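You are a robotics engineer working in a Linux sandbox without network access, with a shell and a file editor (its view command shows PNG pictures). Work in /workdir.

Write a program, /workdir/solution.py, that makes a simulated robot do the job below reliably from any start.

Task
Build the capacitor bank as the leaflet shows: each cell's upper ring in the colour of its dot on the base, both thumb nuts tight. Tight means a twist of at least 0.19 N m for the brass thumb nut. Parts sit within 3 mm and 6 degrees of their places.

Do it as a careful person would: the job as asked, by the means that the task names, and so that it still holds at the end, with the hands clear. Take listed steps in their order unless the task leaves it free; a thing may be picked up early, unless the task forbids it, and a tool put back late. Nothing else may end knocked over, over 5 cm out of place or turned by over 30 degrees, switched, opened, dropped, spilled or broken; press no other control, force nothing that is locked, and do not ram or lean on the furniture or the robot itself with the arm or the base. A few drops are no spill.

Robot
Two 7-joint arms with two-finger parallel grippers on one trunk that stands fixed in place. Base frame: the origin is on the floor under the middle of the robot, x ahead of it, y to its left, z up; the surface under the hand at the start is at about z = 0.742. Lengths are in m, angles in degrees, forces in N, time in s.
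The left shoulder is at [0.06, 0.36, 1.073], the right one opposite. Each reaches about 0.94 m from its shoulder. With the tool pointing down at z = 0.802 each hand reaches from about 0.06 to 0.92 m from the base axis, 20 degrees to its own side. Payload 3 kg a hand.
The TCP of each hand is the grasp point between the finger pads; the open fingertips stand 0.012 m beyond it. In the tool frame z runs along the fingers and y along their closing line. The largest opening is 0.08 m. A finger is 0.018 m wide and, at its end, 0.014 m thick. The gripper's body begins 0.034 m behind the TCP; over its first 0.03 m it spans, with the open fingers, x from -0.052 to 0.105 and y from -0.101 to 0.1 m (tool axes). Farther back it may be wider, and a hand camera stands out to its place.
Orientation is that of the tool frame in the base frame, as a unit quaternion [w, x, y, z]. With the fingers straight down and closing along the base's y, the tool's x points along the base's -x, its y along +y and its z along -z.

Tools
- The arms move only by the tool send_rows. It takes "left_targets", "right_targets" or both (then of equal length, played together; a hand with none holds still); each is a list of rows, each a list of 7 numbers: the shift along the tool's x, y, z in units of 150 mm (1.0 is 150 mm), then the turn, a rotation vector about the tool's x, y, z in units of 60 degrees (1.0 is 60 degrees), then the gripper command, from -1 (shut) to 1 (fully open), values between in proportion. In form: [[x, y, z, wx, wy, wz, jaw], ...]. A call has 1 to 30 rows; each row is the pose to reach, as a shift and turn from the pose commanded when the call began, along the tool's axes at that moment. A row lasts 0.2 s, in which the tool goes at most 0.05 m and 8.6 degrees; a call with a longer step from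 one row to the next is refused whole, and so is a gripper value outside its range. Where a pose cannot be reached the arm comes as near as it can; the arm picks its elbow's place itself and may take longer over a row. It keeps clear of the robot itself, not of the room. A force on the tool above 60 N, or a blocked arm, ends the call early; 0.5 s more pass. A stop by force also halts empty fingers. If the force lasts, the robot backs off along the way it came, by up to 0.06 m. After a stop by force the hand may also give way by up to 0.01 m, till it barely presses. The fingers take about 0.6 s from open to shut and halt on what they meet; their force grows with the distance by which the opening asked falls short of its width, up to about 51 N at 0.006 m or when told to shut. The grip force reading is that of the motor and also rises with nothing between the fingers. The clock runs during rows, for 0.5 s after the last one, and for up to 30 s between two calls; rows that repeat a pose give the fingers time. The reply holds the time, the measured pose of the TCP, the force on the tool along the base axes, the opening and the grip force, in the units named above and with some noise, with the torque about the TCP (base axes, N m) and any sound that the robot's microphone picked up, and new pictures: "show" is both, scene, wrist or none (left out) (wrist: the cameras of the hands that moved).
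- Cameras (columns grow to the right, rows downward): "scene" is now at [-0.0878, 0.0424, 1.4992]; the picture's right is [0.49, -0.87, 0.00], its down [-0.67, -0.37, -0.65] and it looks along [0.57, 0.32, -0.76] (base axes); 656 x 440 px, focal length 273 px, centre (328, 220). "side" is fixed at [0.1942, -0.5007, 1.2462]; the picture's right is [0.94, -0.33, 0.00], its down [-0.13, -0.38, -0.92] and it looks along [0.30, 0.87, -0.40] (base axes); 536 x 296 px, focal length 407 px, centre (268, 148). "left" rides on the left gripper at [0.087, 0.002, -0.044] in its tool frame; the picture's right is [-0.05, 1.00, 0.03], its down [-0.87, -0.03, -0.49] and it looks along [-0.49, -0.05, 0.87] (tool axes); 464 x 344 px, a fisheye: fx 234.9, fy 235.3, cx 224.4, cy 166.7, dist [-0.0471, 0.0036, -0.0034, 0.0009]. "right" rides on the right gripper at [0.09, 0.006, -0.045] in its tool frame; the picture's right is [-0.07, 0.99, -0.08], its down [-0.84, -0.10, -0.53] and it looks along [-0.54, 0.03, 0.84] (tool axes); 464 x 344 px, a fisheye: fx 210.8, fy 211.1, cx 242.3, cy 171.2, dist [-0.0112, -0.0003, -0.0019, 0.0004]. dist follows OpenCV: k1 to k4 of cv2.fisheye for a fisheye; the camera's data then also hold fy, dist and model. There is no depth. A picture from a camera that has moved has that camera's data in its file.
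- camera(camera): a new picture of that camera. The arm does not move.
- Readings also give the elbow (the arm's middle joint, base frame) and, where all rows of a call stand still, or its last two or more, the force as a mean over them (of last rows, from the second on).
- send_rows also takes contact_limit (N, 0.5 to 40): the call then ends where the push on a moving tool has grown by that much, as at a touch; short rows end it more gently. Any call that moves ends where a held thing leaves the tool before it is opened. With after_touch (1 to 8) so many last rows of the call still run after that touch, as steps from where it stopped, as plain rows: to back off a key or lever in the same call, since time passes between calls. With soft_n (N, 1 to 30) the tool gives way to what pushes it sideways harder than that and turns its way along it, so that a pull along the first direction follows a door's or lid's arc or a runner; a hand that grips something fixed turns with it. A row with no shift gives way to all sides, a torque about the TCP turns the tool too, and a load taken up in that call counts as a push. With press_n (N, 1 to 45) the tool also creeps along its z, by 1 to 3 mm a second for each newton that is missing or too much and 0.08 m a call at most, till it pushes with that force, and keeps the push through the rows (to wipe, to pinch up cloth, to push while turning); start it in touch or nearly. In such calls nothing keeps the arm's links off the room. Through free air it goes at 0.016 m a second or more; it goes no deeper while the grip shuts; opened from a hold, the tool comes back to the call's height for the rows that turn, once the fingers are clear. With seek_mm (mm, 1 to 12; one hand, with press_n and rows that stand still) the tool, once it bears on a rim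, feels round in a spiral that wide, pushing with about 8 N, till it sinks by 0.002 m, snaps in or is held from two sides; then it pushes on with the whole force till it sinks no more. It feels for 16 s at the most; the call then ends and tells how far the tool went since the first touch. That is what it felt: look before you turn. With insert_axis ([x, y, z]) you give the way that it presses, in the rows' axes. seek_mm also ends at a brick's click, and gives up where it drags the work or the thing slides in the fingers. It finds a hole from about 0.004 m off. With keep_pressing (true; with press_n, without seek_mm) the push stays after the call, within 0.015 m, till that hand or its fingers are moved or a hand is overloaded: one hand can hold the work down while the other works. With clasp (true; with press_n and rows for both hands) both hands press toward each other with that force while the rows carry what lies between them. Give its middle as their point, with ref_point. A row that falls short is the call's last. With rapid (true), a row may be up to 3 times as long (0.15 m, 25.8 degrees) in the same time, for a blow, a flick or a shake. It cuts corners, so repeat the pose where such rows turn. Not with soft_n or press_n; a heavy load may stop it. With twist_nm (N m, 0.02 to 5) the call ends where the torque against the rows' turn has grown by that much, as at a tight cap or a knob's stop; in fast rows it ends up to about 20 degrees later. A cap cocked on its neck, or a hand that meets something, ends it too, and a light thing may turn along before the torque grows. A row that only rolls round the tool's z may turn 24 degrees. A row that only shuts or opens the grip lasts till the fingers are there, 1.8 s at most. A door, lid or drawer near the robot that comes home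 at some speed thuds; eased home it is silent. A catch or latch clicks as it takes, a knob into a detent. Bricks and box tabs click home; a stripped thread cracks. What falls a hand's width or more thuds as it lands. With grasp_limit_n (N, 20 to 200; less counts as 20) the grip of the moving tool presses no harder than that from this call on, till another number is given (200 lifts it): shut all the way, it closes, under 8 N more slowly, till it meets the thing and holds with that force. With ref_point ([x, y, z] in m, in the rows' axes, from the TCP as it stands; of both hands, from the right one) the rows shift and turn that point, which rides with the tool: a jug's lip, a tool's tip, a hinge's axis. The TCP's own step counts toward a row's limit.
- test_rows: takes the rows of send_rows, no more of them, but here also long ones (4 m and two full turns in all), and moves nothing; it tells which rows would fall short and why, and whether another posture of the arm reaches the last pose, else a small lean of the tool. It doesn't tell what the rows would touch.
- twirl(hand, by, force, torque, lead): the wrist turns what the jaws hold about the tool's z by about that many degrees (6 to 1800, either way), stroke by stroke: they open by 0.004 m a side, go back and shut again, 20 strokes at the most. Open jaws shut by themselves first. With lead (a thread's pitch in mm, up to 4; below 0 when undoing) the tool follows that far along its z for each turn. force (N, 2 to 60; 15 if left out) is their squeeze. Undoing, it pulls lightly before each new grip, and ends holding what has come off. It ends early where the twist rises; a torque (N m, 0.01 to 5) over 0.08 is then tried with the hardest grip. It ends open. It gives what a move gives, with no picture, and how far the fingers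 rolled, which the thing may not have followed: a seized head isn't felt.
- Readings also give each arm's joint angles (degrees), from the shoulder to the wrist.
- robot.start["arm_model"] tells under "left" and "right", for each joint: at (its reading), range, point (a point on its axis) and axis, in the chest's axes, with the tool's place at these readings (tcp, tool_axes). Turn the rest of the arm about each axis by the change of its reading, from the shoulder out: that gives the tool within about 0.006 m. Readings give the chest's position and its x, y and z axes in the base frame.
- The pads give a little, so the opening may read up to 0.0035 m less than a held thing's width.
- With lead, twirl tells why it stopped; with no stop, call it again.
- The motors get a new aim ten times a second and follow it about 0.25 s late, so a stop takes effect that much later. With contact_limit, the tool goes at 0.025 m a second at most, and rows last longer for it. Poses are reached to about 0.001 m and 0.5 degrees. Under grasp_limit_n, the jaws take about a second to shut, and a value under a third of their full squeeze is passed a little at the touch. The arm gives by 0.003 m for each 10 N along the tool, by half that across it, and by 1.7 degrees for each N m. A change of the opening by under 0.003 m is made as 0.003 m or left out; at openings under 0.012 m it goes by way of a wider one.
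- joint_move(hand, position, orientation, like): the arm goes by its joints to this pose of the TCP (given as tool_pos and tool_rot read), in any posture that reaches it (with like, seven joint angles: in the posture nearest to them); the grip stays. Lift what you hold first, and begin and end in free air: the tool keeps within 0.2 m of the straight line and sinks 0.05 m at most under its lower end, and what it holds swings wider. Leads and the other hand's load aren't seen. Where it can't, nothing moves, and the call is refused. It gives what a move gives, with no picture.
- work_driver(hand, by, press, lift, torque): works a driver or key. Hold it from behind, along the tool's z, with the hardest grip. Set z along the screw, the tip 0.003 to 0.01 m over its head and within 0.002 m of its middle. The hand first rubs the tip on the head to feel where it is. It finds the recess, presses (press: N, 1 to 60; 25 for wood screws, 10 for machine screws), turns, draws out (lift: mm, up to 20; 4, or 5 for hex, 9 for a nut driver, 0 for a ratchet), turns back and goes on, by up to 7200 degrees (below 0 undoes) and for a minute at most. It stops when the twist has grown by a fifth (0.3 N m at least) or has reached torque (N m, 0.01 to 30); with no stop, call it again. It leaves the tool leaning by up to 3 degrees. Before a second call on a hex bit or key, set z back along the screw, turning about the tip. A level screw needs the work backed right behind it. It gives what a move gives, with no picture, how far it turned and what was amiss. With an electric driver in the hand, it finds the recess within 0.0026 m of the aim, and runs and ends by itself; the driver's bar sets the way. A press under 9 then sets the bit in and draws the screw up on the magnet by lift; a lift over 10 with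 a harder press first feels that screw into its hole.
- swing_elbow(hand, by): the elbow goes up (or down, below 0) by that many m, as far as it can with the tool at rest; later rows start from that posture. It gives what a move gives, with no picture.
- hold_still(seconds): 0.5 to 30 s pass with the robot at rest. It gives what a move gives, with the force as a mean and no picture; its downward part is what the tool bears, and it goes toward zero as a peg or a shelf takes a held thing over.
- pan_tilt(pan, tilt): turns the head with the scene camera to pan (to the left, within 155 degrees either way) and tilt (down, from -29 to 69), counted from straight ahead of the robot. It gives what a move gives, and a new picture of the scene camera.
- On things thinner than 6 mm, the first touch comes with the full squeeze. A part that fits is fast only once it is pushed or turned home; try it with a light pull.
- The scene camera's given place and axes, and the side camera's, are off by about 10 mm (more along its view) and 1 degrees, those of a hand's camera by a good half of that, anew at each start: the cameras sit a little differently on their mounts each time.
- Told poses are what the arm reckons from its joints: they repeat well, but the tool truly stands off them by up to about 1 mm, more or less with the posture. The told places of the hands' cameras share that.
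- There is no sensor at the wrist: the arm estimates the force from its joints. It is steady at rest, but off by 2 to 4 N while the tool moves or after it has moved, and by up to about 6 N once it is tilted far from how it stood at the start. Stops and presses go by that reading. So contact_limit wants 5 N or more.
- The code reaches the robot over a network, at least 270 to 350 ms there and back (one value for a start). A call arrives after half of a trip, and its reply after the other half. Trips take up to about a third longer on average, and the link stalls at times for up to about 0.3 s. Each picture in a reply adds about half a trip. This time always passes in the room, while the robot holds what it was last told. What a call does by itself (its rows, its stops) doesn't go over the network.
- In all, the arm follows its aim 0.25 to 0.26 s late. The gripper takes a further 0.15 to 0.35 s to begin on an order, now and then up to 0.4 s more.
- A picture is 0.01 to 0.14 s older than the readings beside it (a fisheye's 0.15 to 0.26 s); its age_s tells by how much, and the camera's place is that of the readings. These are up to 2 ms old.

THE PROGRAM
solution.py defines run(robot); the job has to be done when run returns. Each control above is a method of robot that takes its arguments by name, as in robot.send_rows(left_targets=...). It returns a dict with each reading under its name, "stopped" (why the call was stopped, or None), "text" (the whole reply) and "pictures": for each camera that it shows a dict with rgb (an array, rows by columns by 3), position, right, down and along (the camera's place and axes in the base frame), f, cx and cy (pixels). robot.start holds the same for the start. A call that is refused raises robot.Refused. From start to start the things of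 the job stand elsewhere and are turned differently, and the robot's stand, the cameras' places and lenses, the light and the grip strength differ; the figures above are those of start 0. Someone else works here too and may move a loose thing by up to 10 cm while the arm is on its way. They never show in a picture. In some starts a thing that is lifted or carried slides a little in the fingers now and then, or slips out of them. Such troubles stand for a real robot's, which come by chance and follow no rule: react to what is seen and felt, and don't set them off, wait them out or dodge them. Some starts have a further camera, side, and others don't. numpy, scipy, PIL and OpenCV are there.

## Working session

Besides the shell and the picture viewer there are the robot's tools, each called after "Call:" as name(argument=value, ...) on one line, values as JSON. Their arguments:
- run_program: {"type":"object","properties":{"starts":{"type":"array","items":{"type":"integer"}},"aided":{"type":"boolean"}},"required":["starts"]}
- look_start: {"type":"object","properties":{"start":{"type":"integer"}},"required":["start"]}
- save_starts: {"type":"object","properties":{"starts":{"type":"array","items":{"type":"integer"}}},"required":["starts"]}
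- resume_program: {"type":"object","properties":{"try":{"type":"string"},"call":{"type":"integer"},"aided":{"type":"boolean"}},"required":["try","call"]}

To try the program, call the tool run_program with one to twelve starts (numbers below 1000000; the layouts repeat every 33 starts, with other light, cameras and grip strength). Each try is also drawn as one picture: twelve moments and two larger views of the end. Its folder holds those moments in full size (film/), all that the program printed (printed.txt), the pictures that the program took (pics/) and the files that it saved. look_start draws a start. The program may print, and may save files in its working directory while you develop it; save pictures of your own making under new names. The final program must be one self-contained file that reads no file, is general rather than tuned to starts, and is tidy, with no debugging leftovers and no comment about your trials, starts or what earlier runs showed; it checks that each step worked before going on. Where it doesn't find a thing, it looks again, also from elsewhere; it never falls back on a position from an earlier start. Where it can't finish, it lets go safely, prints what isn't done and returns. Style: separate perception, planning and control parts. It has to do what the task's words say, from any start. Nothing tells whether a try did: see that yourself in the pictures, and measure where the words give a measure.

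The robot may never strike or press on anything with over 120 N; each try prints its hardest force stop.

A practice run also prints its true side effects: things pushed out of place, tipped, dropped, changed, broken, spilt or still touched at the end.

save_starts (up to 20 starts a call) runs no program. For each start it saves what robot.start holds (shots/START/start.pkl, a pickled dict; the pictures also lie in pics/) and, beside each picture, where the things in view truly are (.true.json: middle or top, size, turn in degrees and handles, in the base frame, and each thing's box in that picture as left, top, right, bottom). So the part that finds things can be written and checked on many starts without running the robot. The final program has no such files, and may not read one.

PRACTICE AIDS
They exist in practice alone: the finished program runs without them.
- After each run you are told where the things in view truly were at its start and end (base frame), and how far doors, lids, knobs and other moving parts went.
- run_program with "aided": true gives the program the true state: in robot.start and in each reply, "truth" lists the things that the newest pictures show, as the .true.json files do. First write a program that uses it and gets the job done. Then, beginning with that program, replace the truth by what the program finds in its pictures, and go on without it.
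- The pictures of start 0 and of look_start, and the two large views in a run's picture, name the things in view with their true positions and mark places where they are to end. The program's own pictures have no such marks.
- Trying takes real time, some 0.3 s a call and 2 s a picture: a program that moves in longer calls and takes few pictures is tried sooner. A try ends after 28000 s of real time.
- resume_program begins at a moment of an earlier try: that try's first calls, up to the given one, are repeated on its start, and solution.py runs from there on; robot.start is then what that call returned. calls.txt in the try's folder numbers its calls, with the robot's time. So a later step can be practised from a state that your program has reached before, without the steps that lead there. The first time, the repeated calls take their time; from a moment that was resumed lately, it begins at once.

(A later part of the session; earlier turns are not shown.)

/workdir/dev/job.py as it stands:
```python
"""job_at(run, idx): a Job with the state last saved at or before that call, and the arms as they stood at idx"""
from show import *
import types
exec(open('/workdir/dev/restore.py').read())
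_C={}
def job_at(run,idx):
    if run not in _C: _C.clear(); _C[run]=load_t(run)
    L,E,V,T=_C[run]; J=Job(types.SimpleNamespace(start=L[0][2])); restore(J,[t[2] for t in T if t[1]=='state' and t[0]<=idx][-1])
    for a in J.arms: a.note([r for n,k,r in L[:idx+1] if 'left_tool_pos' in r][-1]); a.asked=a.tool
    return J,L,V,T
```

```bash
cd /workdir; cat src/a_head.py src/b_shapes.py
```

```text
"""Builds the capacitor bank of the leaflet with a two-armed robot.

Parts of this file: geometry and the kit's shapes, perception (hand cameras), planning (reach,
clearance, grasps), control (one arm's moves) and the job (the leaflet's steps, each one checked).
Lengths are in m and angles in degrees, except for joint vectors, which are in radians.
"""
import itertools
from dataclasses import dataclass, field, replace
from functools import cached_property, lru_cache
from operator import itemgetter

import cv2
import numpy as np
from scipy import fft, ndimage
from scipy.optimize import least_squares
from scipy.spatial.transform import Rotation

# ======================================================================================
# Geometry
# ======================================================================================

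MM = 0.001
X, Y, Z = np.eye(3)
TOOL_DOWN = np.diag([-1.0, 1.0, -1.0])
inverse = np.linalg.inv
length = np.linalg.norm
first = itemgetter(0)


class Trouble(Exception):
    """A step did not work out."""


def unit(v):
    return v / (length(v, axis=-1, keepdims=True) + 1e-12)


def turn(axis, degrees):
    return Rotation.from_rotvec(np.radians(degrees)[..., None] * np.asarray(axis, float)).as_matrix()


def pose(position=(0, 0, 0), rotation=np.eye(3)):
    """A pose as a 4 x 4 matrix, or a stack of them."""
    result = np.zeros(np.broadcast_shapes(np.shape(position)[:-1], np.shape(rotation)[:-2]) + (4, 4))
    result[..., :3, :3], result[..., :3, 3], result[..., 3, 3] = rotation, position, 1
    return result


def shifted(frame, offset):
    return pose(offset) @ frame


def carry(frame, points):
    """Points given in a frame (or in each of a stack of frames), in that frame's parent."""
    points = np.asarray(points, float)
    if frame.ndim == 2:
        return points @ frame[:3, :3].T + frame[:3, 3]
    return points @ frame[:, :3, :3].transpose(0, 2, 1) + frame[:, None, :3, 3]


def heading(v):
    return np.degrees(np.arctan2(v[1], v[0]))


def angle_between(a, b):
    return np.degrees(np.arccos(np.clip(np.sum(unit(a) * unit(b), axis=-1), -1, 1)))


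def rotation_vector(rotation):
    return Rotation.from_matrix(rotation).as_rotvec(degrees=True)


def blend(a, b, share):
    """The pose that lies a share of the straight way from a to b."""
    swing = turn(rotation_vector(b[:3, :3] @ a[:3, :3].T), share)
    return pose(a[:3, 3] + share * (b[:3, 3] - a[:3, 3]), swing @ a[:3, :3])


def apart(a, b):
    """How far two poses differ, up to a hand's width from their origins."""
    return length(carry(a, 0.05 * np.eye(3)) - carry(b, 0.05 * np.eye(3)), axis=1).max()


def is_near(a, b, within):
    return apart(a, b) < within


def tool_rotation(yaw, pitch=0.0, roll=0.0):
    """Fingers down, the camera facing along yaw; pitch swings the fingers that way too."""
    return turn(Z, yaw) @ turn(Y, -pitch) @ turn(X, roll) @ TOOL_DOWN


def lattice(*axes):
    return np.stack(np.meshgrid(*axes, indexing="ij"), axis=-1)


@dataclass
class Solid:
    """A box, or a cylinder about its frame's z, with half sizes along the frame's axes."""
    frame: np.ndarray
    half: tuple
    round: bool = False
    holes: tuple = ()  # (x, y, radius) of bores along z that can be seen through

    def moved(self, frame):
        return Solid(frame @ self.frame, self.half, self.round, self.holes)

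    def local(self, points):
        return (points - self.frame[:3, 3]) @ self.frame[:3, :3]

    def distance(self, points):
        local = np.abs(self.local(points))
        if self.round:
            beyond = np.stack([np.hypot(local[..., 0], local[..., 1]) - self.half[0], local[..., 2] - self.half[2]], -1)
        else:
            beyond = local - self.half
        return length(np.maximum(beyond, 0), axis=-1) + np.minimum(beyond.max(-1), 0)

    def hides(self, eye, points):
        """Which points lie behind this solid as seen from the eye."""
        start, half = self.local(eye), np.maximum(np.array(self.half) - 0.3 * MM, 0)
        way = self.local(points) - start + 1e-12
        a, b = (-half - start) / way, (half - start) / way
        enter, leave = np.minimum(a, b).max(-1), np.minimum(np.maximum(a, b).min(-1), 1)
        if self.round:
            speed = (way[..., :2] ** 2).sum(-1)
            nearest = -(way[..., :2] @ start[:2]) / speed
            chord = np.sqrt(np.maximum(nearest ** 2 - (start[:2] @ start[:2] - half[0] ** 2) / speed, 0))
            enter, leave = np.maximum(enter, nearest - chord), np.minimum(leave, nearest + chord)
        hidden = np.maximum(enter, 0) < leave
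        for x, y, radius in self.holes:
            ends = [length(start[:2] + t[..., None] * way[..., :2] - [x, y], axis=-1) for t in (enter, leave)]
            hidden &= np.maximum(*ends) > radius + 0.1 * MM
        return hidden


PAINTS = ["blue", "red", "copper", "brass", "black", "dark", "white"]


class Shape:
    """A thing's surface, sampled for comparison with pictures. It is put together in mm.

    An edge sample holds a point, the edge's direction and the normals of the faces on either side;
    a marked one shows also where it is no outline. A spot holds a point and its normal, and has a paint.
    """

    def __init__(self, scale=1.0, spacing=2.0, quorum=15):
        self.unit, self.spacing, self.quorum = scale * MM, spacing, quorum  # quorum: the edge samples that have to show
        self.solids, self.edges, self.marked = [], np.zeros((0, 4, 3)), np.zeros(0, bool)
        self.spots, self.paints = np.zeros((0, 2, 3)), np.zeros(0, str)

    def steps(self, start, end, coarse=1):
        count = np.clip(round(length(np.subtract(end, start)) / self.spacing / coarse), 1, 40)
        return np.linspace(start, end, 2 * count + 1)[1::2]

    def add_edges(self, points, direction, one_side, other_side, marked=True):
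        rows = np.stack(np.broadcast_arrays(points * self.unit, direction, one_side, other_side), -2).reshape(-1, 4, 3)
        self.edges, self.marked = np.r_[self.edges, rows], np.r_[self.marked, np.full(len(rows), marked)]

    def add_spots(self, points, normals, paint):
        rows = np.stack(np.broadcast_arrays(points * self.unit, normals), -2).reshape(-1, 2, 3)
        self.spots, self.paints = np.r_[self.spots, rows], np.r_[self.paints, np.full(len(rows), paint)]

    def spokes(self, radius, coarse=1, least=12):
        angles = np.linspace(0, 2 * np.pi, max(least, round(2 * np.pi * radius / self.spacing / coarse)), endpoint=False)
        return np.stack([np.cos(angles), np.sin(angles), 0 * angles], -1)

    def turned(self, profile, centre=(0, 0, 0)):
        """Adds a round body: (radius, height, paint of what follows), up its outside and inward on top."""
        corners, paints = np.array([row[:2] for row in profile], float), [row[2] for row in profile]
        normals = unit(np.diff(corners, axis=0) @ [[0, -1], [1, 0]])
        for k, (normal, start, end) in enumerate(zip(normals, corners, corners[1:])):
            if k:
                out, before = self.spokes(start[0]), normals[k - 1]
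                self.add_edges(centre + start[0] * out + start[1] * Z, np.cross(Z, out), before[0] * out + before[1] * Z,
                               normal[0] * out + normal[1] * Z, paints[k] != paints[k - 1] or normal @ before < 0.3)
            for radius, height in self.steps(start, end, 2):
                out = self.spokes(radius, 2.5, 8)
                self.add_spots(centre + radius * out + height * Z, normal[0] * out + normal[1] * Z, paints[k])
            if end[1] > start[1]:
                out, radius = self.spokes(0, least=40), min(start[0], end[0])
                sides = [(normal[0] * out + normal[1] * Z) @ turn(Z, angle) for angle in (-4.5, 4.5)]
                points = np.array([centre + r * out + height * Z for r, height in self.steps(start, end)])
                self.add_edges(points, normal[0] * Z - normal[1] * out, *sides, marked=False)
                self.solids.append(Solid(pose((centre + (start[1] + end[1]) / 2 * Z) * self.unit),
                                         np.array([radius, radius, (end[1] - start[1]) / 2]) * self.unit, True))
        return self

    def plate(self, size, paint, holes=(), chamfer=0.0, centre=(0, 0, 0)):
        """Adds a box with chamfered bores (x, y, radius) along z."""
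        half, axes = np.array(size) / 2, np.eye(3)
        for k, one, other in itertools.product(range(3), (-1, 1), (-1, 1)):
            sides = one * axes[k - 1], other * axes[k - 2]
            self.add_edges(centre + self.steps(*[half * (sum(sides) + end * axes[k]) for end in (-1, 1)]), axes[k], *sides,
                           marked=paint != "copper")  # on copper a glint hides the edge
        for k, side in itertools.product(range(3), (-1, 1)):
            points = lattice(*[[side * h] if i == k else self.steps(-h, h, 2) for i, h in enumerate(half)]).reshape(-1, 3)
            for x, y, radius in holes:
                points = points[length(points[:, :2] - [x, y], axis=1) > radius + chamfer + 0.5]
            self.add_spots(centre + points, side * axes[k], paint)
        for (x, y, radius), side in itertools.product(holes, (-1, 1)):
            out, mouth = self.spokes(radius, least=30), np.add(centre, [x, y, side * half[2]])
            slope = unit(side * Z - out)
            self.add_edges(mouth + (radius + chamfer) * out, np.cross(Z, out), side * Z, slope)
            self.add_edges(mouth + radius * out - side * chamfer * Z, np.cross(Z, out), slope, -out, False)
        self.solids.append(Solid(pose(np.array(centre) * self.unit), half * self.unit, False, np.array(holes) * self.unit))
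        return self

    def join(self, other, frame):
        """Adds another shape's edges and solids at a pose."""
        edges = other.edges @ frame[:3, :3].T
        edges[:, 0] += frame[:3, 3]
        self.edges, self.marked = np.r_[self.edges, edges], np.r_[self.marked, other.marked]
        self.solids += [solid.moved(frame) for solid in other.solids]
        return self

    @cached_property
    def painted_spots(self):
        """Some spots of each paint, and the index of that paint."""
        order = np.random.default_rng(0).permutation(len(self.spots))
        chosen = [(i, k) for k, paint in enumerate(PAINTS) for i in order[self.paints[order] == paint][:60]]
        return self.spots[[i for i, _ in chosen]], np.array([k for _, k in chosen])

    @cached_property
    def balls(self):
        """Points of the surface as balls without a radius, for clearance."""
        points = self.edges[:, 0]
        points = points[np.unique(np.rint(points / (5 * MM)), axis=0, return_index=True)[1]]
        return np.c_[points, np.zeros(len(points))]

    @cached_property
    def top(self):
        """The edge samples and the spots' points of the widest face that looks up."""
        face = self.spots[self.spots[:, 1, 2] > 0.99, 0]
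        height = face[np.argmax(length(face[:, :2], axis=1)), 2]
        return self.edges[abs(self.edges[:, 0, 2] - height) < 1e-6], face[abs(face[:, 2] - height) < 1e-6]

    def facing(self, eye):
        """The edge samples that show from a place in the shape's frame, and which of them are outlines."""
        fronts = np.einsum("nij,nj->ni", self.edges[:, 2:], eye - self.edges[:, 0]) > 0
        shown = (fronts[:, 0] != fronts[:, 1]) | (self.marked & fronts.all(1))
        for solid in self.solids:
            shown[shown] = ~solid.hides(eye, self.edges[shown, 0])
        return self.edges[shown], ~fronts[shown].all(1)


# ======================================================================================
# The kit and the hand
# ======================================================================================
# The kit's sizes are nominal and in mm; its one common scale is measured on the base. The base's frame
# lies on its top face between the rods, with x from the red end to the black end and the dots at -y.
# Every other part has its frame in its middle; a cell's z points to its red ring.

PITCH = 42
SEATS = (np.arange(6) - 2.5) * PITCH
DOTS = np.array([[x, -31.6, 0.0] for x in SEATS])
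RODS = (-142, 142)
POCKETS = (-2 * PITCH, 0, 2 * PITCH)
ROD_HEIGHT, SPACER_HEIGHT, POCKET_HEIGHT, BASE_HEIGHT = 98, 16, 3.9, 14
SIZES = {"link": (67.7, 19.75, 6), "frame": (308, 50, 9), "bar": (308, 28, 8), "cell": (35, 35, 78),
         "red post": (20, 20, 22), "black post": (20, 20, 22), "nut": (26, 26, 13)}
COUNTS = {"link": 5, "frame": 1, "bar": 1, "cell": 6, "red post": 1, "black post": 1, "nut": 2}
BEAMS = ("frame", "bar")
PLATES = ("link", *BEAMS)
POSTS = ("red post", "black post")
CELL_BODY, CELL_IN_TRAY = 64, 43
NUT_RUN, THREAD_PITCH = 5.3, 1  # a nut's way from the start of the thread down to the bar, and its way in a turn

# The workplace is built round its grey mat: corners (m) of what is fixed, from the mat's middle.
FURNITURE = {"bench": ((-1, -0.212, -0.05), (1.5, 1, 0)),
             "wall": ((-1, -1.5, -1), (-0.437, 1, 2)),
             "back wall": ((-1, 0.48, -1), (2, 1, 2)),
             "rail": ((0.445, 0.08, 0), (0.48, 0.115, 0.012)),
             "fuse box": ((0.473, 0.045, 0), (0.57, 0.152, 0.09)),
             "instruments": ((0.55, 0.045, 0), (1.5, 0.2, 0.1)),
             "wiring chart": ((0.55, 0.2, 0), (1.5, 1, 0.35))}
LEAFLET_LEAN = 60


def with_dots(shape):
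    for dot, paint in zip(DOTS, itertools.cycle(["red", "black"])):
        shape.turned([(5.5, 0, ""), (4.5, 0, paint), (0, 0, "")], dot)
    return shape


def base_shape(scale):
    shape = with_dots(Shape(scale).plate((314.5, 75, BASE_HEIGHT), "", centre=(0, 0, -BASE_HEIGHT / 2)))
    for x in RODS:
        shape.turned([(9, 0, ""), (8, 0, "black"), (8, SPACER_HEIGHT, "black"), (2.8, SPACER_HEIGHT, ""),
                      (2.8, ROD_HEIGHT, ""), (0, ROD_HEIGHT, "")], x * X)
    for x, end in itertools.product(POCKETS, (-1, 1)):
        shape.plate((2.6, 27, POCKET_HEIGHT), "", centre=(x + 36.15 * end, 0, POCKET_HEIGHT / 2))
        for y in (-12.2, 12.2):
            shape.plate((16.7, 2.6, POCKET_HEIGHT), "", centre=(x + 26.5 * end, y, POCKET_HEIGHT / 2))
    return shape


def mat_shape():
    return Shape(spacing=12).plate((770, 380, 0.1), "")


def tray_shape(scale):
    return Shape(scale, 4).plate((207, 133, 22), "black", [(x, y, 19.5) for x in (-72, 0, 72) for y in (-35, 35)])


def kit_shapes(scale):
    def post(paint):
        return Shape(scale, 1.2).turned([(0, -11, "brass"), (9.8, -11, "brass"), (9.8, -5.3, "brass"), (5, -5.3, paint),
                                         (5, 8.8, paint), (3.5, 10.8, paint), (0, 10.8, "")])

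    rod_holes = [(x, 0, 3.8) for x in RODS]
    return {
        "link": Shape(scale).plate(SIZES["link"], "copper", [(-21, 0, 4.4), (21, 0, 4.4)], 1),
        "frame": Shape(scale, 3).plate(SIZES["frame"], "dark", rod_holes + [(x, 0, 18.15) for x in SEATS], 1.5),
        "bar": Shape(scale).plate(SIZES["bar"], "white", rod_holes + [(x, 0, 5.8) for x in SEATS[::5]], 1.5),
        "cell": Shape(scale, 2.5).turned([
            (0, -39, ""), (2.9, -38.8, ""), (2.9, -34, ""), (7.9, -34, ""), (7.9, -32, "black"), (16.1, -32, "black"),
            (17.4, -30.7, "black"), (17.4, -24, "blue"), (17.4, 24, "red"), (17.4, 30.7, "red"), (16.1, 32, "red"),
            (7.9, 32, ""), (7.9, 34, ""), (2.9, 34, ""), (2.9, 38.8, ""), (0, 39, "")]),
        "red post": post("red"),
        "black post": post("black"),
        "nut": Shape(scale, 1.5).turned([(0, -6.5, ""), (3.8, -6.5, "brass"), (7, -6.5, "brass"), (7, -2.5, "brass"),
                                         (12.45, -2.5, "brass"), (12.45, 6.5, "brass"), (3.8, 6.5, ""), (0, 6.5, "")])}


MAX_OPENING = 80 * MM
FINGERTIP = 12 * MM


def mirrored(low, high):
    """A box of one finger and its twin on the other."""
    return [(np.array(low), np.array(high)),
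            (np.array([low[0], -high[1], low[2]]), np.array([high[0], -low[1], high[2]]))]


def finger_boxes(opening):
    """The fingers as boxes (lowest and highest corner) in the tool's frame."""
    boxes = []
    for half_x, y0, y1, z0, z1 in ((9, 0, 14, -6, 12), (9, 8, 20, -16, -6), (10, 12, 27, -35, -16)):
        boxes += mirrored([-half_x * MM, opening / 2 + y0 * MM, z0 * MM], [half_x * MM, opening / 2 + y1 * MM, z1 * MM])
    return boxes


def sight_blockers(opening):
    palm = Solid(pose([0, 0, -0.072]), (0.024, 0.105, 0.039))
    return [palm] + [Solid(pose((low + high) / 2), (high - low) / 2 + 2 * MM) for low, high in finger_boxes(opening)]


def box_balls(low, high, rounding, spacing):
    """Balls (x, y, z, radius) that line a box with rounded edges."""
    low, high = np.asarray(low) + rounding, np.asarray(high) - rounding
    grid = lattice(*[np.linspace(a, b, int(np.ceil((b - a) / spacing)) + 1) for a, b in zip(low, high)])
    outside = np.ones(grid.shape[:3], bool)
    outside[1:-1, 1:-1, 1:-1] = False
    return np.c_[grid[outside], np.full(outside.sum(), rounding)]


def chain_balls(start, end, radius, count):
    return np.c_[np.linspace(start, end, count), np.full(count, radius)]


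def moved_balls(frame, balls):
    return np.c_[carry(frame, balls[:, :3]), balls[:, 3]]


def finger_balls(opening, stouter=0.0):
    wider = [stouter, stouter, 0]
    return np.vstack([box_balls(low - wider, high + wider, 0.0, 5 * MM) for low, high in finger_boxes(opening)])


def palm_balls():
    """The hand behind the fingers in the tool's frame: palm, rear box, camera on its bracket, lens, wrist."""
    camera = moved_balls(pose([0.096, 0, -0.064], turn(Y, -34)), box_balls([-15, -18, -15], [15, 18, 15], 2, 7) * MM)
    return np.vstack([box_balls([-21, -102, -104], [21, 102, -34], 8, 10) * MM,
                      box_balls([-30, -40, -104], [30, 40, -44], 12, 14) * MM,
                      box_balls([-52, -18, -83], [-26, 18, -42], 1, 7) * MM,
                      camera, chain_balls(camera[:, :3].mean(0), [0.025, 0, -0.097], 7 * MM, 9),
                      chain_balls([85, 3, -42], [90, 3, -50], 10, 2) * MM,
                      chain_balls([0, 0, -140], [0, 0, -200], 48, 4) * MM,
                      chain_balls([0, -89, -113], [0, 89, -113], 13, 14) * MM,
                      chain_balls([0, -72, -134], [0, 72, -134], 24, 9) * MM])


PALM = palm_balls()
```

```bash
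cd /workdir; cat src/e_find.py
```

```text
# ======================================================================================
# Perception: finding things
# ======================================================================================

# How a part may rest: the tilt of its z and the height of its middle (mm).
STANCES = {"link": [(0, 3)], "frame": [(0, 4.5)], "bar": [(0, 4)], "cell": [(90, 17.5), (0, 39), (180, 39)],
           "red post": [(0, 11), (108, 7.7)], "black post": [(0, 11), (108, 7.7)], "nut": [(0, 6.5), (180, 6.5), (90, 13)]}
MAIN_PAINT = {"link": "copper", "frame": "dark", "bar": "white", "cell": "blue",
              "red post": "brass", "black post": "brass", "nut": "brass"}
GROUNDS = np.array([0, 14.5, 7, 22]) * MM  # the bench, the base or the board's rails, a flat part, the tray
# How a hand at work may have shifted or turned the loose base.
DRAGS = np.r_[pose(lattice(*[[0, -7 * MM, 7 * MM]] * 2, [0]).reshape(-1, 3)), pose(rotation=turn(Z, [3, -3, -6, -10, -15]))]
SURE = 0.22


@dataclass
class Area:
    """A rectangle on the bench top: ranges of x and y in a level frame."""
    frame: np.ndarray
    x: tuple
    y: tuple

    def grid(self, step, heights=(0.0,)):
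        return carry(self.frame, lattice(np.arange(*self.x, step), np.arange(*self.y, step), heights))

    def holds(self, points):
        x, y, _ = np.moveaxis(carry(inverse(self.frame), points), -1, 0)
        return (self.x[0] < x) & (x < self.x[1]) & (self.y[0] < y) & (y < self.y[1])


def best_views(views, point, count, screens=()):
    """The nearest views that look down on a point."""
    good = [v for v in views if angle_between(v.place - point, Z) < 66 and v.shows(point, screens)]
    return sorted(good, key=lambda v: length(v.place - point))[:count]


def likeness(shape, frames, views, screens=(), swapped=False):
    """For each of a stack of poses, how well the colours there agree with each of the shape's paints (0 to 1)."""
    spots, paints = shape.painted_spots
    if swapped:
        paints = np.array([PAINTS.index({"red": "black", "black": "red"}.get(paint, paint)) for paint in PAINTS])[paints]
    points, normals = carry(frames, spots[:, 0]), spots[:, 1] @ frames[:, :3, :3].transpose(0, 2, 1)
    groups, agreed, total = np.equal.outer(paints, np.unique(paints)).astype(float), 0, 1e-6
    for view in views:
        looks, seen = view.paint_at(points, paints)
        weight = np.maximum((unit(view.place - points) * normals).sum(-1), 0) * (view.shows(points, screens) if screens else seen)
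        agreed, total = agreed + (looks * weight) @ groups, total + weight @ groups
    return np.average(np.sqrt(agreed / total), -1, np.minimum(total, 8)) ** 2 if views else np.zeros(len(frames))


def colour_seeds(views, area, paint, solids, count):
    """Places in space that have this paint in the views that show them, the clearest first."""
    points = area.grid(5 * MM, np.array([6, 13, 20, 28, 37, 47, 58, 70, 84, 98, 112]) * MM)
    total, weights, witnesses = 0, 2.0, 0
    for view in views:
        looks, seen = view.paint_at(points, PAINTS.index(paint))
        weight = seen / ((points - view.place) ** 2).sum(-1)
        total, weights, witnesses = total + looks * weight, weights + weight, witnesses + seen
    score = total / weights * (witnesses > 1)
    likely = score > 0.1
    score[likely] *= np.min([solid.distance(points[likely]) for solid in solids], axis=0) > 3 * MM
    return points[tuple(peaks(ndimage.gaussian_filter(score, (1.4, 1.4, 0.6)), (7, 7, 9), 0.2, count).T)]


def search_colours(shape, seed, tilt, lowest, views):
    """The pose near a seed, at this tilt and with its middle not under the lowest, whose colours agree best."""
    rng, reach = np.random.default_rng(1), length(shape.spots[:, 0], axis=1).max()
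    spread = np.array([0.25 * reach, 0.25 * reach, 0.2 * reach, 25])
    trials = np.c_[seed + rng.normal(size=(250, 3)) * spread[:3], rng.uniform(0, 360, 250)]
    for _ in range(6):
        trials[:, 2] = np.maximum(trials[:, 2], lowest)
        frames = pose(trials[:, :3], turn(Z, trials[:, 3]) @ turn(X, tilt))
        scores = likeness(shape, frames, views)
        best, spread = np.argsort(-scores)[:8], spread * 0.65
        trials = np.repeat(trials[best], 8, axis=0) + rng.normal(size=(64, 4)) * spread
    return scores[best[0]], frames[best[0]]


def guess_by_colour(kind, shape, views, area, solids):
    guesses = []
    for seed in colour_seeds(views, area, MAIN_PAINT[kind], solids, 14):
        near = best_views(views, seed, 4, solids)
        found = [search_colours(shape, seed, tilt, area.frame[2, 3] + height * shape.unit, near) for tilt, height in STANCES[kind]]
        guesses += [guess for score, guess in found if score > max(0.2, 0.6 * max(other for other, _ in found))]
    return guesses


def guess_by_outline(shape, paint, views, area, ground, yaws, count, step=2 * MM):
    """Level poses, standing so high over the bench, in which the edges and the paint of a flat top show best."""
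    rim, face = shape.top
    points = area.grid(step, [ground + face[0, 2] - shape.spots[:, 0, 2].min()])[:, :, 0]
    edges, painted, weights = 0, 0, 2.0
    for view in views:
        colours, (looks, seen) = np.log(view.colours(points) + 10), view.paint_at(points, PAINTS.index(paint))
        slope = cv2.Sobel(colours, -1, 0, 1) + 1j * cv2.Sobel(colours, -1, 1, 0)
        weight = seen / ((points - view.place) ** 2).sum(-1)
        edges = edges + weight * (slope ** 2).sum(-1) / ((abs(slope) ** 2).sum(-1) + 0.6)
        painted, weights = painted + weight * looks, weights + weight
    size = [fft.next_fast_len(n + 40) for n in edges.shape]
    edges, painted = (fft.fft2((image / weights).astype(np.complex64), size) for image in (edges, painted))

    def mean_under(spectrum, offsets, values):
        stencil = np.zeros_like(spectrum)
        np.add.at(stencil, tuple((np.rint(offsets[:, :2] / step).astype(int) % size).T), values)
        return fft.ifft2(spectrum * fft.fft2(stencil).conj()).real[:len(points), :points.shape[1]] / len(offsets)

    rotations = turn(Z, yaws)
    scores = [mean_under(edges, rim[:, 0] @ rotation.T, -(rim[:, 1] @ rotation.T @ [1, 1j, 0]) ** 2)
              * np.sqrt(abs(mean_under(painted, face @ rotation.T, 1)) + 0.03) for rotation in rotations]
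    best = np.argmax(scores, 0)
    return [pose(points[i, j] - face[0, 2] * Z, area.frame[:3, :3] @ rotations[best[i, j]])
            for i, j in peaks(np.max(scores, 0), 7, 0.06, count)]


def settled(kind, shape, frame, bench):
    """The pose set exactly into its stance, and onto the bench, where it is nearly so."""
    axis = frame[:3, 2]
    for tilt, height in STANCES[kind]:
        if abs(angle_between(axis, Z) - tilt) < (1.5 if kind in BEAMS else 5):
            frame = pose(frame[:3, 3], turn(unit(np.cross(Z, axis)), tilt - angle_between(axis, Z)) @ frame[:3, :3])
            if frame[2, 3] < bench + (height + 2.5 * (height < 30)) * shape.unit:  # in the tray a cell stands a little higher
                frame[2, 3] = bench + height * shape.unit
    return frame


def sureness_of(shape, frame, support, views, screens, least_agreement=0.0):
    """From edges and colours; nil if the colours would agree better with red and black swapped."""
    screens = list(screens) + [solid.moved(frame) for solid in shape.solids]
    agreed, swapped = (likeness(shape, frame[None], views, screens, swap)[0] for swap in (False, True))
    return support ** 2 * np.sqrt(max(agreed, least_agreement)) * (agreed > swapped - 1e-6)


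def judge(kind, shape, guess, views, screens, bench):
    """Refines a guess in several views. Returns how sure it is that the part is there, and its pose."""
    frame, _ = fit(shape, guess, views, LEVEL * [1, 1, 8, 1, 1, 1], (6, 4, 3, 2) if kind == "cell" else (3, 2), screens)
    frame, support = fit(shape, settled(kind, shape, frame, bench), views, LEVEL, (2, 2), screens)
    if 0.4 < support < 0.8:
        tilted, more = fit(shape, frame, views, FREE, (4, 3, 3, 2, 2), screens)
        if more > support + (0.22 if kind == "link" else 0.1):
            frame, support = tilted, more - 0.05
    if kind == "cell" and not sureness_of(shape, frame, support, views, screens):
        frame = frame @ pose(rotation=turn(X, 180))
    return sureness_of(shape, frame, support, views, screens), settled(kind, shape, frame, bench)


def near_solids(solids, point, reach):
    return [solid for solid in solids if solid.distance(point) < reach]


def find_parts(kind, shape, views, area, solids, hints, thorough):
    """Candidates (sureness, pose) for parts of a kind; unless thorough, only as such parts are laid out."""
    guesses, found = list(hints), []
    if kind != "cell":
        yaws = {"frame": np.arange(-90, 90, 1.5), "bar": np.arange(-90, 90, 1.5), "link": np.arange(-90, 90, 6)}.get(kind, [0])
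        for ground in GROUNDS if thorough else GROUNDS[:2 if kind == "link" else 1]:
            guesses += guess_by_outline(shape, MAIN_PAINT[kind], views, area, ground, yaws, 4 + COUNTS[kind])
    if kind == "cell" or (thorough and kind not in BEAMS):
        guesses += guess_by_colour(kind, shape, views, area, solids)
    for guess in guesses:
        screens = near_solids(solids, guess[:3, 3], 0.1 + max(SIZES[kind]) * MM / 2)
        near = best_views(views, guess[:3, 3], 5, screens)
        if len(near) > 1 and likeness(shape, guess[None], near)[0] > 0.15:
            found.append(judge(kind, shape, guess, near, screens, area.frame[2, 3]))
    return found


def find_plate(shape, views, area, yaws):
    """The pose of a large dark plate that lies on the bench, or None."""
    guesses = guess_by_outline(shape, "dark", views, area, 0, yaws, 4, 3 * MM)
    fits = [fit(shape, guess, views, LEVEL, (6, 4, 3, 2)) for guess in guesses]
    frame, support = max(fits, key=lambda result: result[1], default=(None, 0))
    return frame if support > 0.35 else None


def print_agreement(views, frame, x_range, y_range):
    """How well the views agree on fine detail, for each point of a grid on the x-y plane of a frame."""
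    total, squares, count = 0, 1e-3, 0
    for view in views:
        points, colours = level_map(view, frame, x_range, y_range, 4 * MM)
        grey = np.log(colours.mean(-1) + 10)
        seen = view.paint_at(points, 0)[1]
        detail = np.clip(cv2.GaussianBlur(grey, (0, 0), 0.8) - cv2.GaussianBlur(grey, (0, 0), 3), -0.1, 0.1) * seen
        total, squares, count = total + detail, squares + detail ** 2, count + seen
    return (total ** 2 - squares) / (count * (count - 1) + 2)


def find_leaflet(views, mat):
    """The leaflet on its stand behind the mat, as a solid, or None: the plane in which the views agree on its print."""
    def plane(values):
        return mat @ pose(values[0] * Y, turn(Z, values[1]) @ turn(X, LEAFLET_LEAN))

    def agreement(values):
        return print_agreement(views, plane(values), (-0.26, 0.24), (0.02, 0.24)).mean()

    best = max(lattice(np.arange(0.08, 0.3, 0.012), np.arange(-20, 21, 5)).reshape(-1, 2), key=agreement)
    for share in (0.5, 0.3, 0.15):
        best = max(best + share * lattice([-0.012, 0, 0.012], [-5, 0, 5]).reshape(-1, 2), key=agreement)
    columns = print_agreement(views, plane(best), (-0.4, 0.4), (0.05, 0.26)).mean(1)
    printed, _ = ndimage.label(ndimage.binary_closing(columns > 0.3 * np.percentile(columns, 80), np.ones(9)))
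    span = -0.4 + 4 * MM * np.flatnonzero(printed == np.argmax(np.bincount(printed, printed > 0)))
    half_width = np.ptp(span) / 2 + 8 * MM
    if not 0.12 < half_width < 0.3:
        return None
    return Solid(plane(best) @ pose([span.mean(), 0.72 * half_width, -0.08]), (half_width, 0.72 * half_width, 0.08))


# ======================================================================================
# Perception: what is known of the bench
# ======================================================================================

@dataclass(eq=False)
class Part:
    kind: str
    frame: np.ndarray
    built_in: bool = False


class Scene:
    """The base, the fixtures round it, and the parts where they were last seen."""

    def __init__(self, base, scale):
        self.begin(base, scale)

    def begin(self, base, scale):
        """Knows of nothing but the base, and is wary of where the fixtures may be."""
        self.base, self.scale, self.unit = base, scale, scale * MM
        self.shapes, self.base_shape = kit_shapes(scale), base_shape(scale)
        self.mat = base @ pose(-BASE_HEIGHT * self.unit * Z)
        self.bench = self.mat[2, 3]
        self.area = Area(self.mat, (-0.55, 0.55), (-0.35, 0.3))
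        self.parts, self.hints = [], []  # hints: places into which a part may have dropped
        self.fixtures = {"bench": self.block((-1, -0.35, -0.05), (1.5, 1, 0)),
                         "wall": self.block((-1, -1, -1), (-0.3, 1, 2)),
                         "tray": self.block((-0.4, -0.2, 0), (-0.17, 0.2, 0.09)),
                         "instruments": self.block((0.38, -0.05, 0), (1.5, 1, 0.15)),
                         "leaflet": Solid(self.mat @ pose(0.06 * Y, turn(X, LEAFLET_LEAN)) @ pose(-0.2 * Z), (0.35, 0.38, 0.2))}

    def block(self, low, high):
        return Solid(self.mat @ pose(np.add(low, high) / 2), np.subtract(high, low) / 2)

    def around(self, point, reach):
        x, y, _ = carry(inverse(self.mat), point)
        return Area(self.mat, (x - reach, x + reach), (y - reach, y + reach))

    def solids_of(self, part):
        return [solid.moved(part.frame) for solid in self.shapes[part.kind].solids]

    def solids(self, without=None):
        return (list(self.fixtures.values()) + [solid.moved(self.base) for solid in self.base_shape.solids]
                + [solid for part in self.parts if part is not without for solid in self.solids_of(part)])

    def loose(self, kind):
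        return [part for part in self.parts if part.kind == kind and not part.built_in]

    def is_on_bank(self, part):
        return (abs(carry(inverse(self.base), part.frame[:3, 3])[:2]) < self.base_shape.solids[0].half[:2]).all()

    def missing(self):
        return [kind for kind, count in COUNTS.items() if sum(part.kind == kind for part in self.parts) < count]

    def find_fixtures(self, views):
        """Replaces the first wary guesses of the fixtures by what the views show. Tells whether all were found."""
        mat = find_plate(mat_shape(), views, self.area, np.arange(-30, 30, 0.5))
        if mat is None:
            return False
        self.mat = pose([*mat[:2, 3], self.bench], turn(Z, heading(mat[:3, 0])))
        self.area = Area(self.mat, (-0.45, 0.52), (-0.23, 0.42))
        self.fixtures.update({name: self.block(*corners) for name, corners in FURNITURE.items()})
        leaflet = find_leaflet(views, self.mat)
        self.fixtures["leaflet"] = leaflet or self.fixtures["leaflet"]
        return self.find_tray(views, self.area) and leaflet is not None

    def find_tray(self, views, area):
        shape = tray_shape(self.scale)
        tray = find_plate(shape, views, area, np.arange(0, 180, 2))
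        if tray is not None:
            self.fixtures["tray"] = shape.solids[0].moved(tray)
        return tray is not None

    def tray_places(self):
        """The poses of cells that stand in the tray's holes, either way up."""
        tray, height = self.fixtures["tray"], self.bench + CELL_IN_TRAY * self.unit
        return [pose([*carry(tray.frame, [x, y, 0])[:2], height], turn(X, tilt)) for x, y, _ in tray.holes for tilt in (0, 180)]

    def add_board(self):
        """The links' board lies under their row."""
        links = np.array([part.frame[:3, 3] for part in self.parts if part.kind == "link"])
        links = links[links[:, 2] > self.bench + 8 * MM]
        if len(links) > 1:
            along = np.linalg.svd(links - links.mean(0))[2][0]
            middle = links.mean(0) - (3 * self.unit + 0.01) * Z
            self.fixtures["board"] = Solid(pose(middle, turn(Z, heading(along))), (0.135, 0.02, 0.01))
            self.fixtures["board's foot"] = Solid(pose(middle - 7 * MM * Z, turn(Z, heading(along))), (0.14, 0.05, 0.01))

    def find_missing(self, views, area, thorough=False):
        """Adds the parts that are not known yet and show in the area."""
        for group in (["frame", "bar"], ["cell"], ["link"], ["nut", "red post", "black post"]):
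            found = []
            for kind in [kind for kind in group if kind in self.missing()]:
                hints = [hint.frame for hint in self.hints if hint.kind == kind] + self.tray_places() * (kind == "cell")
                found += [(sureness, Part(kind, frame))
                          for sureness, frame in find_parts(kind, self.shapes[kind], views, area, self.solids(), hints, thorough)]
            for sureness, part in sorted(found, key=lambda candidate: -candidate[0]):
                if sureness > SURE and part.kind in self.missing() and self.has_room(part):
                    self.parts.append(part)

    def has_room(self, part):
        """Whether a part could be there, on the bench and without sharing its place with another."""
        for other in self.parts:
            rise = other.frame[2, 3] - part.frame[2, 3]
            if other is not part and abs(rise) < 0.025 and (other.kind == part.kind or other.kind not in BEAMS):
                inside = carry(part.frame, 0.6 * self.shapes[part.kind].spots[:, 0]) + rise * Z
                if np.mean(np.min([solid.distance(inside) for solid in self.solids_of(other)], 0) < 0) > 0.25:
                    return False
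        return self.fixtures["bench"].distance(np.r_[part.frame[:2, 3], self.bench - 0.01]) < 0

    def screens(self, frame, without=None, reach=0.3):
        return near_solids(self.solids(without), frame[:3, 3], reach)

    def see_part(self, part, guess, views, spread, reaches):
        """How sure it is that the part is near a guess, and its pose there."""
        shape, screens = self.shapes[part.kind], self.screens(guess, part)
        frame, support = fit(shape, guess, views, spread, reaches, screens)
        sureness = sureness_of(shape, frame, support, views, screens, 0.2 * (part.kind in ("link", "nut")))  # glare can bleach these
        trace("see", part.kind, shape, guess, frame, views, screens, support, sureness)
        return sureness, frame

    def see_resting(self, part, views):
        """The pose of a part near where it was last seen, or None if the last view doesn't show it there.

        Only views from two places tell its height.
        """
        frame, turns = part.frame, part.kind in PLATES or abs(part.frame[2, 2]) < 0.9
        spread = np.array([5 * MM, 5 * MM, 0.1 * MM, 0.05, 0.05, 5 if turns else 0.01])
        views = [view for view in views if not self.fixtures["leaflet"].hides(view.place, frame[:3, 3])] or views
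        if len(views) > 1:
            ray = views[0].place - frame[:3, 3]
            guesses = [shifted(frame, rise * MM * ray / ray[2]) for rise in (0, -3, 3, -6, 6)]
            _, frame = max((self.see_part(part, guess, views, spread * [1, 1, 10, 1, 1, 1], FINE) for guess in guesses), key=first)
            frame = settled(part.kind, self.shapes[part.kind], frame, self.bench)
        sureness, frame = max((self.see_part(part, frame, views[-1:], spread, reaches) for reaches in (FINE, COARSE)), key=first)
        return frame if sureness > 0.6 * SURE else None

    def see_placed(self, part, place, views):
        """The pose of a part near its place, or None. It is taken to sit flat, unless the views speak against that."""
        flat_sureness, flat = self.see_part(part, place, views, SEATED, FINE)
        free_sureness, free = max((self.see_part(part, guess, views, FREE, FINE) for guess in (part.frame, shifted(place, 4 * MM * Z))), key=first)
        if max(flat_sureness, free_sureness) < 0.8 * SURE:
            return None
        return flat if flat_sureness > 0.72 * free_sureness else free

    def see_nut(self, nut, seat, view):
        """The pose of a nut on the rod over its seat, or None."""
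        sureness, frame = max((self.see_part(nut, shifted(seat, rise * MM * Z), [view], UPRIGHT, (3, 2, 2)) for rise in (0, 2, 4, 6)), key=first)
        return frame if sureness > SURE else None

    def bank(self):
        """The base with all that is built on it, as one shape."""
        shape = Shape(quorum=150).join(self.base_shape, np.eye(4))
        for part in self.parts:
            if part.built_in:
                shape.join(self.shapes[part.kind], inverse(self.base) @ part.frame)
        return shape

    def loose_solids(self):
        return [solid for part in self.parts if not part.built_in for solid in self.solids_of(part)]

    def should_show_bank(self, view):
        edges, _ = self.bank().facing(carry(inverse(self.base), view.place))
        return view.shows(carry(self.base, edges[:, 0]), self.loose_solids()).sum() > 250

    def see_bank(self, views):
        """Brings the bank to where the views show it, and the views into line with it. Returns those that show it."""
        bank, screens, seen = self.bank(), self.loose_solids(), []
        for view in views:
            hand = pose(view.tool[:3, 3])
            guesses = hand @ DRAGS @ inverse(hand) @ self.base
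            frame, support = best_fit(bank, guesses, [view], DRIFT, COARSE, screens, hand, enough=0.55)
            trace("base", "base", bank, self.base, frame, [view], screens, support, 0)
            if support > (0.35 if is_near(frame, self.base, 3 * MM) else 0.5):
                seen.append((view, frame))
        if seen:
            self.move_base(np.mean([frame for _, frame in seen], axis=0))
        for view, frame in seen:
            view.drift = self.base @ inverse(frame) @ view.drift
        return [view for view, _ in seen]

    def find_bank(self, views):
        """Finds the bank, also if it has been moved a long way. Returns the views that show it."""
        for view in views:
            found = find_base(view, self.base[:3, 3], 0.28)
            if found and abs(found[1] / self.scale - 1) < 0.03 and not is_near(found[0], self.base, 3 * MM):
                self.move_base(found[0])
        return self.see_bank(views)

    def move_base(self, frame):
        """The base can only slide on the bench; it takes along what is built on it."""
        frame = pose([*frame[:2, 3], self.base[2, 3]], turn(Z, heading(frame[:3, 0])))
        for part in self.parts:
            if part.built_in:
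                part.frame = frame @ inverse(self.base) @ part.frame
        self.base = frame

    def see_held(self, part, held, slack, view):
        """The pose of a part in the tool's frame, or None. It is taken to lie as it did, unless the view speaks against that.

        Between the pads it can only slide and swivel, and twist by the slack of a grip that is askew.
        """
        if part.kind in POSTS:  # too little of a post shows past the fingers
            return held
        shape, tool, screens = self.shapes[part.kind], view.tool, self.screens(view.tool, part, 0.12)
        frame, support = fit(shape, tool @ held, [view], GRIPPED, (3, 2, 2), screens, tool)
        trace("kept", part.kind, shape, tool @ held, frame, [view], screens, support, 0)
        if support < 0.78:
            spread = np.array([3 * MM, (0.3 + 0.1 * slack) * MM, 3 * MM, 0.3 + slack, 6, 0.3 + slack])
            slides = lattice([-6 * MM, 0, 6 * MM], [0], [-4 * MM, 0, 4 * MM, 8 * MM], [0], [-16, -8, 0, 8, 16], [0]).reshape(-1, 6)
            guesses = np.array([nudged(tool @ held, slide, tool) for slide in slides])
            guesses = [tool @ held, *guesses[np.argsort(-likeness(shape, guesses, [view]))[:12 * (support < 0.55)]]]
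            slid, more = best_fit(shape, guesses, [view], spread, (20, 14, *COARSE) if slack > 3 else COARSE, screens, tool, enough=0.7)
            if more > support + 0.1:
                frame, support = slid, more
        trace("held", part.kind, shape, tool @ held, frame, [view], screens, support, 0)
        return inverse(tool) @ frame if support > 0.45 else None

    def review(self, views, area):
        """Forgets the loose parts that these views should show and don't, and finds what is missing in the area."""
        self.find_bank(views)
        if area.holds(self.fixtures["tray"].frame[:3, 3]):
            self.find_tray(views, self.around(self.fixtures["tray"].frame[:3, 3], 0.24))
        for part in [part for part in self.parts if not part.built_in and area.holds(part.frame[:3, 3])]:
            screens = self.screens(part.frame, part)
            near = best_views(views, part.frame[:3, 3], 4, screens)
            if len(near) > 1:
                sureness, part.frame = judge(part.kind, self.shapes[part.kind], part.frame, near, screens, self.bench)
                if sureness < SURE:
                    self.parts.remove(part)
        for thorough in (False, True):
            self.find_missing(views, area, thorough)


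def trace(*args):
    pass
```

```bash
cd /workdir; cat dev/ed.py; cat dev/tplan2.py; cat dev/mock.py | head -150; cat dev/build.py
```

```text
class F:
    def __init__(s,name): s.p='/workdir/src/'+name+'.py'; s.t=open(s.p).read()
    def r(s,a,b):
        assert s.t.count(a)==1,(s.t.count(a),a); s.t=s.t.replace(a,b); return s.w()
    def cut(s,a,b,new):
        i=s.t.index(a); j=s.t.index(b,i+1) if b else len(s.t); s.t=s.t[:i]+new+s.t[j:]; return s.w()
    def w(s): open(s.p,'w').write(s.t); return s
"""tplan2.py layouts.. : plans the whole job on saved scenes"""
import sys; sys.path.insert(0,'/workdir/dev')
from job import *
import time
def job_for(n,rb=None):
    st,D=pickle.load(open(f'/workdir/dev/scenes/{n}.pkl','rb')); rb=rb or types.SimpleNamespace(); rb.start=st; J=Job(rb); restore(J,D); J.scene.fixtures.pop('fuse holder',0); J.scene.fixtures.update({k:J.scene.block(*c) for k,c in FURNITURE.items()}); return J
def play(J,until=None):
    out=[]
    try:
      for step in J.steps[:until]:
        for _ in range(16):
            slots=[s for s in step if s.part is None]
            if not slots: break
            p=J.next_transfer(slots)
            if p.cost>3 or not p.slot: out.append('%s%s:%.0f(%.0f/%.0f)'%(p.arm.side[0].upper(),(p.slot.name[:2]+p.slot.name[-1]) if p.slot else '>'+p.part.kind[:2]+('E' if not p.grip.final else '')+('!' if p.part.kind!=slots[0].kind and slots[0].kind=='cell' else ''),p.cost,angle_between(p.take[:3,2],-Z),angle_between(p.leave[:3,2],-Z)))
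            p.part.frame=p.leave@inverse(p.grip.tool)
            if p.slot: p.slot.part=p.part; p.part.built_in=True
            if p.slot and p.slot.name=='lower link 2': J.scene.move_base(shifted(J.scene.base,J.planner.base_shift()))
            for a in J.arms: a.parked=a is not p.arm
        else: raise Trouble('LOOP')
      if until is None: out+=['%s%d'%((k:=J.planner.stroke(s)).arm.side[0],k.sweep) for s in J.steps[-1]]
    except Trouble as e: out.append('**'+str(e))
    return ' '.join(out)
if __name__=='__main__':
    for n in sys.argv[1:]: t=time.time(); o=play(job_for(n)); print(n,'%ds'%(time.time()-t),o,flush=True)
from tplan2 import *
import sol
rng=np.random.default_rng(int(sys.argv[3])); P=float(sys.argv[2])
class Mock:
    class Refused(Exception): pass
    def setup(s,J): s.J=J; s.A={a.side:a for a in J.arms}; s.T={a.side:a.tool for a in J.arms}; s.Q={a.side:a.joints for a in J.arms}; s.W={k:.08 for k in s.T}; s.n=0; s.t=0
    def reply(s):
        r={'stopped':None}; s.n+=1; s.t+=.9
        for k,t in s.T.items(): r.update({k+'_tool_pos':t[:3,3],k+'_tool_rot':np.roll(Rotation.from_matrix(t[:3,:3]).as_quat(),1),k+'_joint angles':np.degrees(s.Q[k]),k+'_force':[0,0,0],k+'_moment':[0,0,rng.uniform(0,.6)*(s.W[k]<.029)],k+'_grip_width':s.W[k]})
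        return r
    def send_rows(s,**kw):
        k='left' if 'left_targets' in kw else 'right'; rows=np.array(kw[k+'_targets']); full=np.r_[np.zeros((1,7)),rows]
        d=length(np.diff(full[:,:3],axis=0),axis=1)*.15; assert d.max()<.05 and length(np.diff(full[:,3:6],axis=0),axis=1).max()*60<(24 if d.max()<1e-6 else 8.6)
        s.t+=np.maximum(d/.025 if 'contact_limit' in kw else 0*d,.2).sum()
        s.T[k]=s.T[k]@pose(rows[-1,:3]*.15,turn(rows[-1,3:6],60)); s.Q[k]=s.A[k].kinematics.solve(s.T[k][None],s.Q[k])[0][0]; w=(rows[-1,6]+1)*.04
        s.W[k]=.025*S.scale if w<.026*S.scale and all(x.part for x in J.steps[-1]) else w if w>0 else s.J.plan.grip.width-.001 if s.W[k]>0 and rng.random()>P/8 else 0
        p=s.J.plan
        if p and p.slot and p.arm.load and p.arm.side==k: s.T[k]=shifted(s.T[k],max((p.slot.pose(S)-s.T[k]@p.arm.held)[2,3],0)*Z*S.is_on_bank(p.part))
        return s.reply()
    def joint_move(s,hand,position,like,orientation):
        s.t+=abs(s.Q[hand]-np.radians(like)).max()/.75; s.T[hand]=pose(position,Rotation.from_quat(np.roll(orientation,-1)).as_matrix()); s.Q[hand]=np.radians(like); return s.reply()
    def twirl(s,hand,**k): s.W[hand]=.035; s.T[hand]=shifted(s.T[hand],(s.J.plan.leave-s.T[hand])[2,3]*Z); return dict(s.reply(),stopped='the twist reached the torque that was asked',text='')
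    def camera(s,camera):
        s.n+=1; s.t+=.4; p=dict(s.start['pictures'][camera]); c=s.T[camera]@s.A[camera].eye.told_mount; p.update(position=c[:3,3],right=c[:3,0],down=c[:3,1],along=c[:3,2]); return {'pictures':{camera:p}}
rb=Mock(); J=job_for(sys.argv[1],rb); rb.setup(J); S=J.scene; ok=lambda:rng.random()>P
HOME=[(p,p.frame) for p in S.parts]
def review(v,a):
    for p,f in HOME:
        if p not in S.parts: p.frame=f; S.parts.append(p)
S.see_resting=lambda p,v:p.frame if ok() else None; S.see_nut=lambda p,s,v:p.frame if ok() else None; S.see_held=lambda p,h,s,v:(h if ok() else pose([.003,0,.002],turn(Y,3))@h) if ok() else None
S.see_bank=lambda v:v if ok() else []; S.see_placed=lambda p,pl,v:p.frame if ok() else None; S.review=review; J.lookout.survey=lambda:None
try: J.do()
except Trouble as t: print('GIVE UP',t)
J.wind_down(); print(rb.n,'calls',round(rb.t),'s')
import sys,glob
parts=sorted(glob.glob('/workdir/src/*.py'))+['/workdir/dev/'+a+'.py' for a in sys.argv[1:]]
open('/workdir/solution.py','w').write(''.join(open(p).read() for p in parts).rstrip('\n')+'\n')
open('/workdir/dev/sol.py','w').write(''.join(open(p).read() for p in sorted(glob.glob('/workdir/src/*.py'))))
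```

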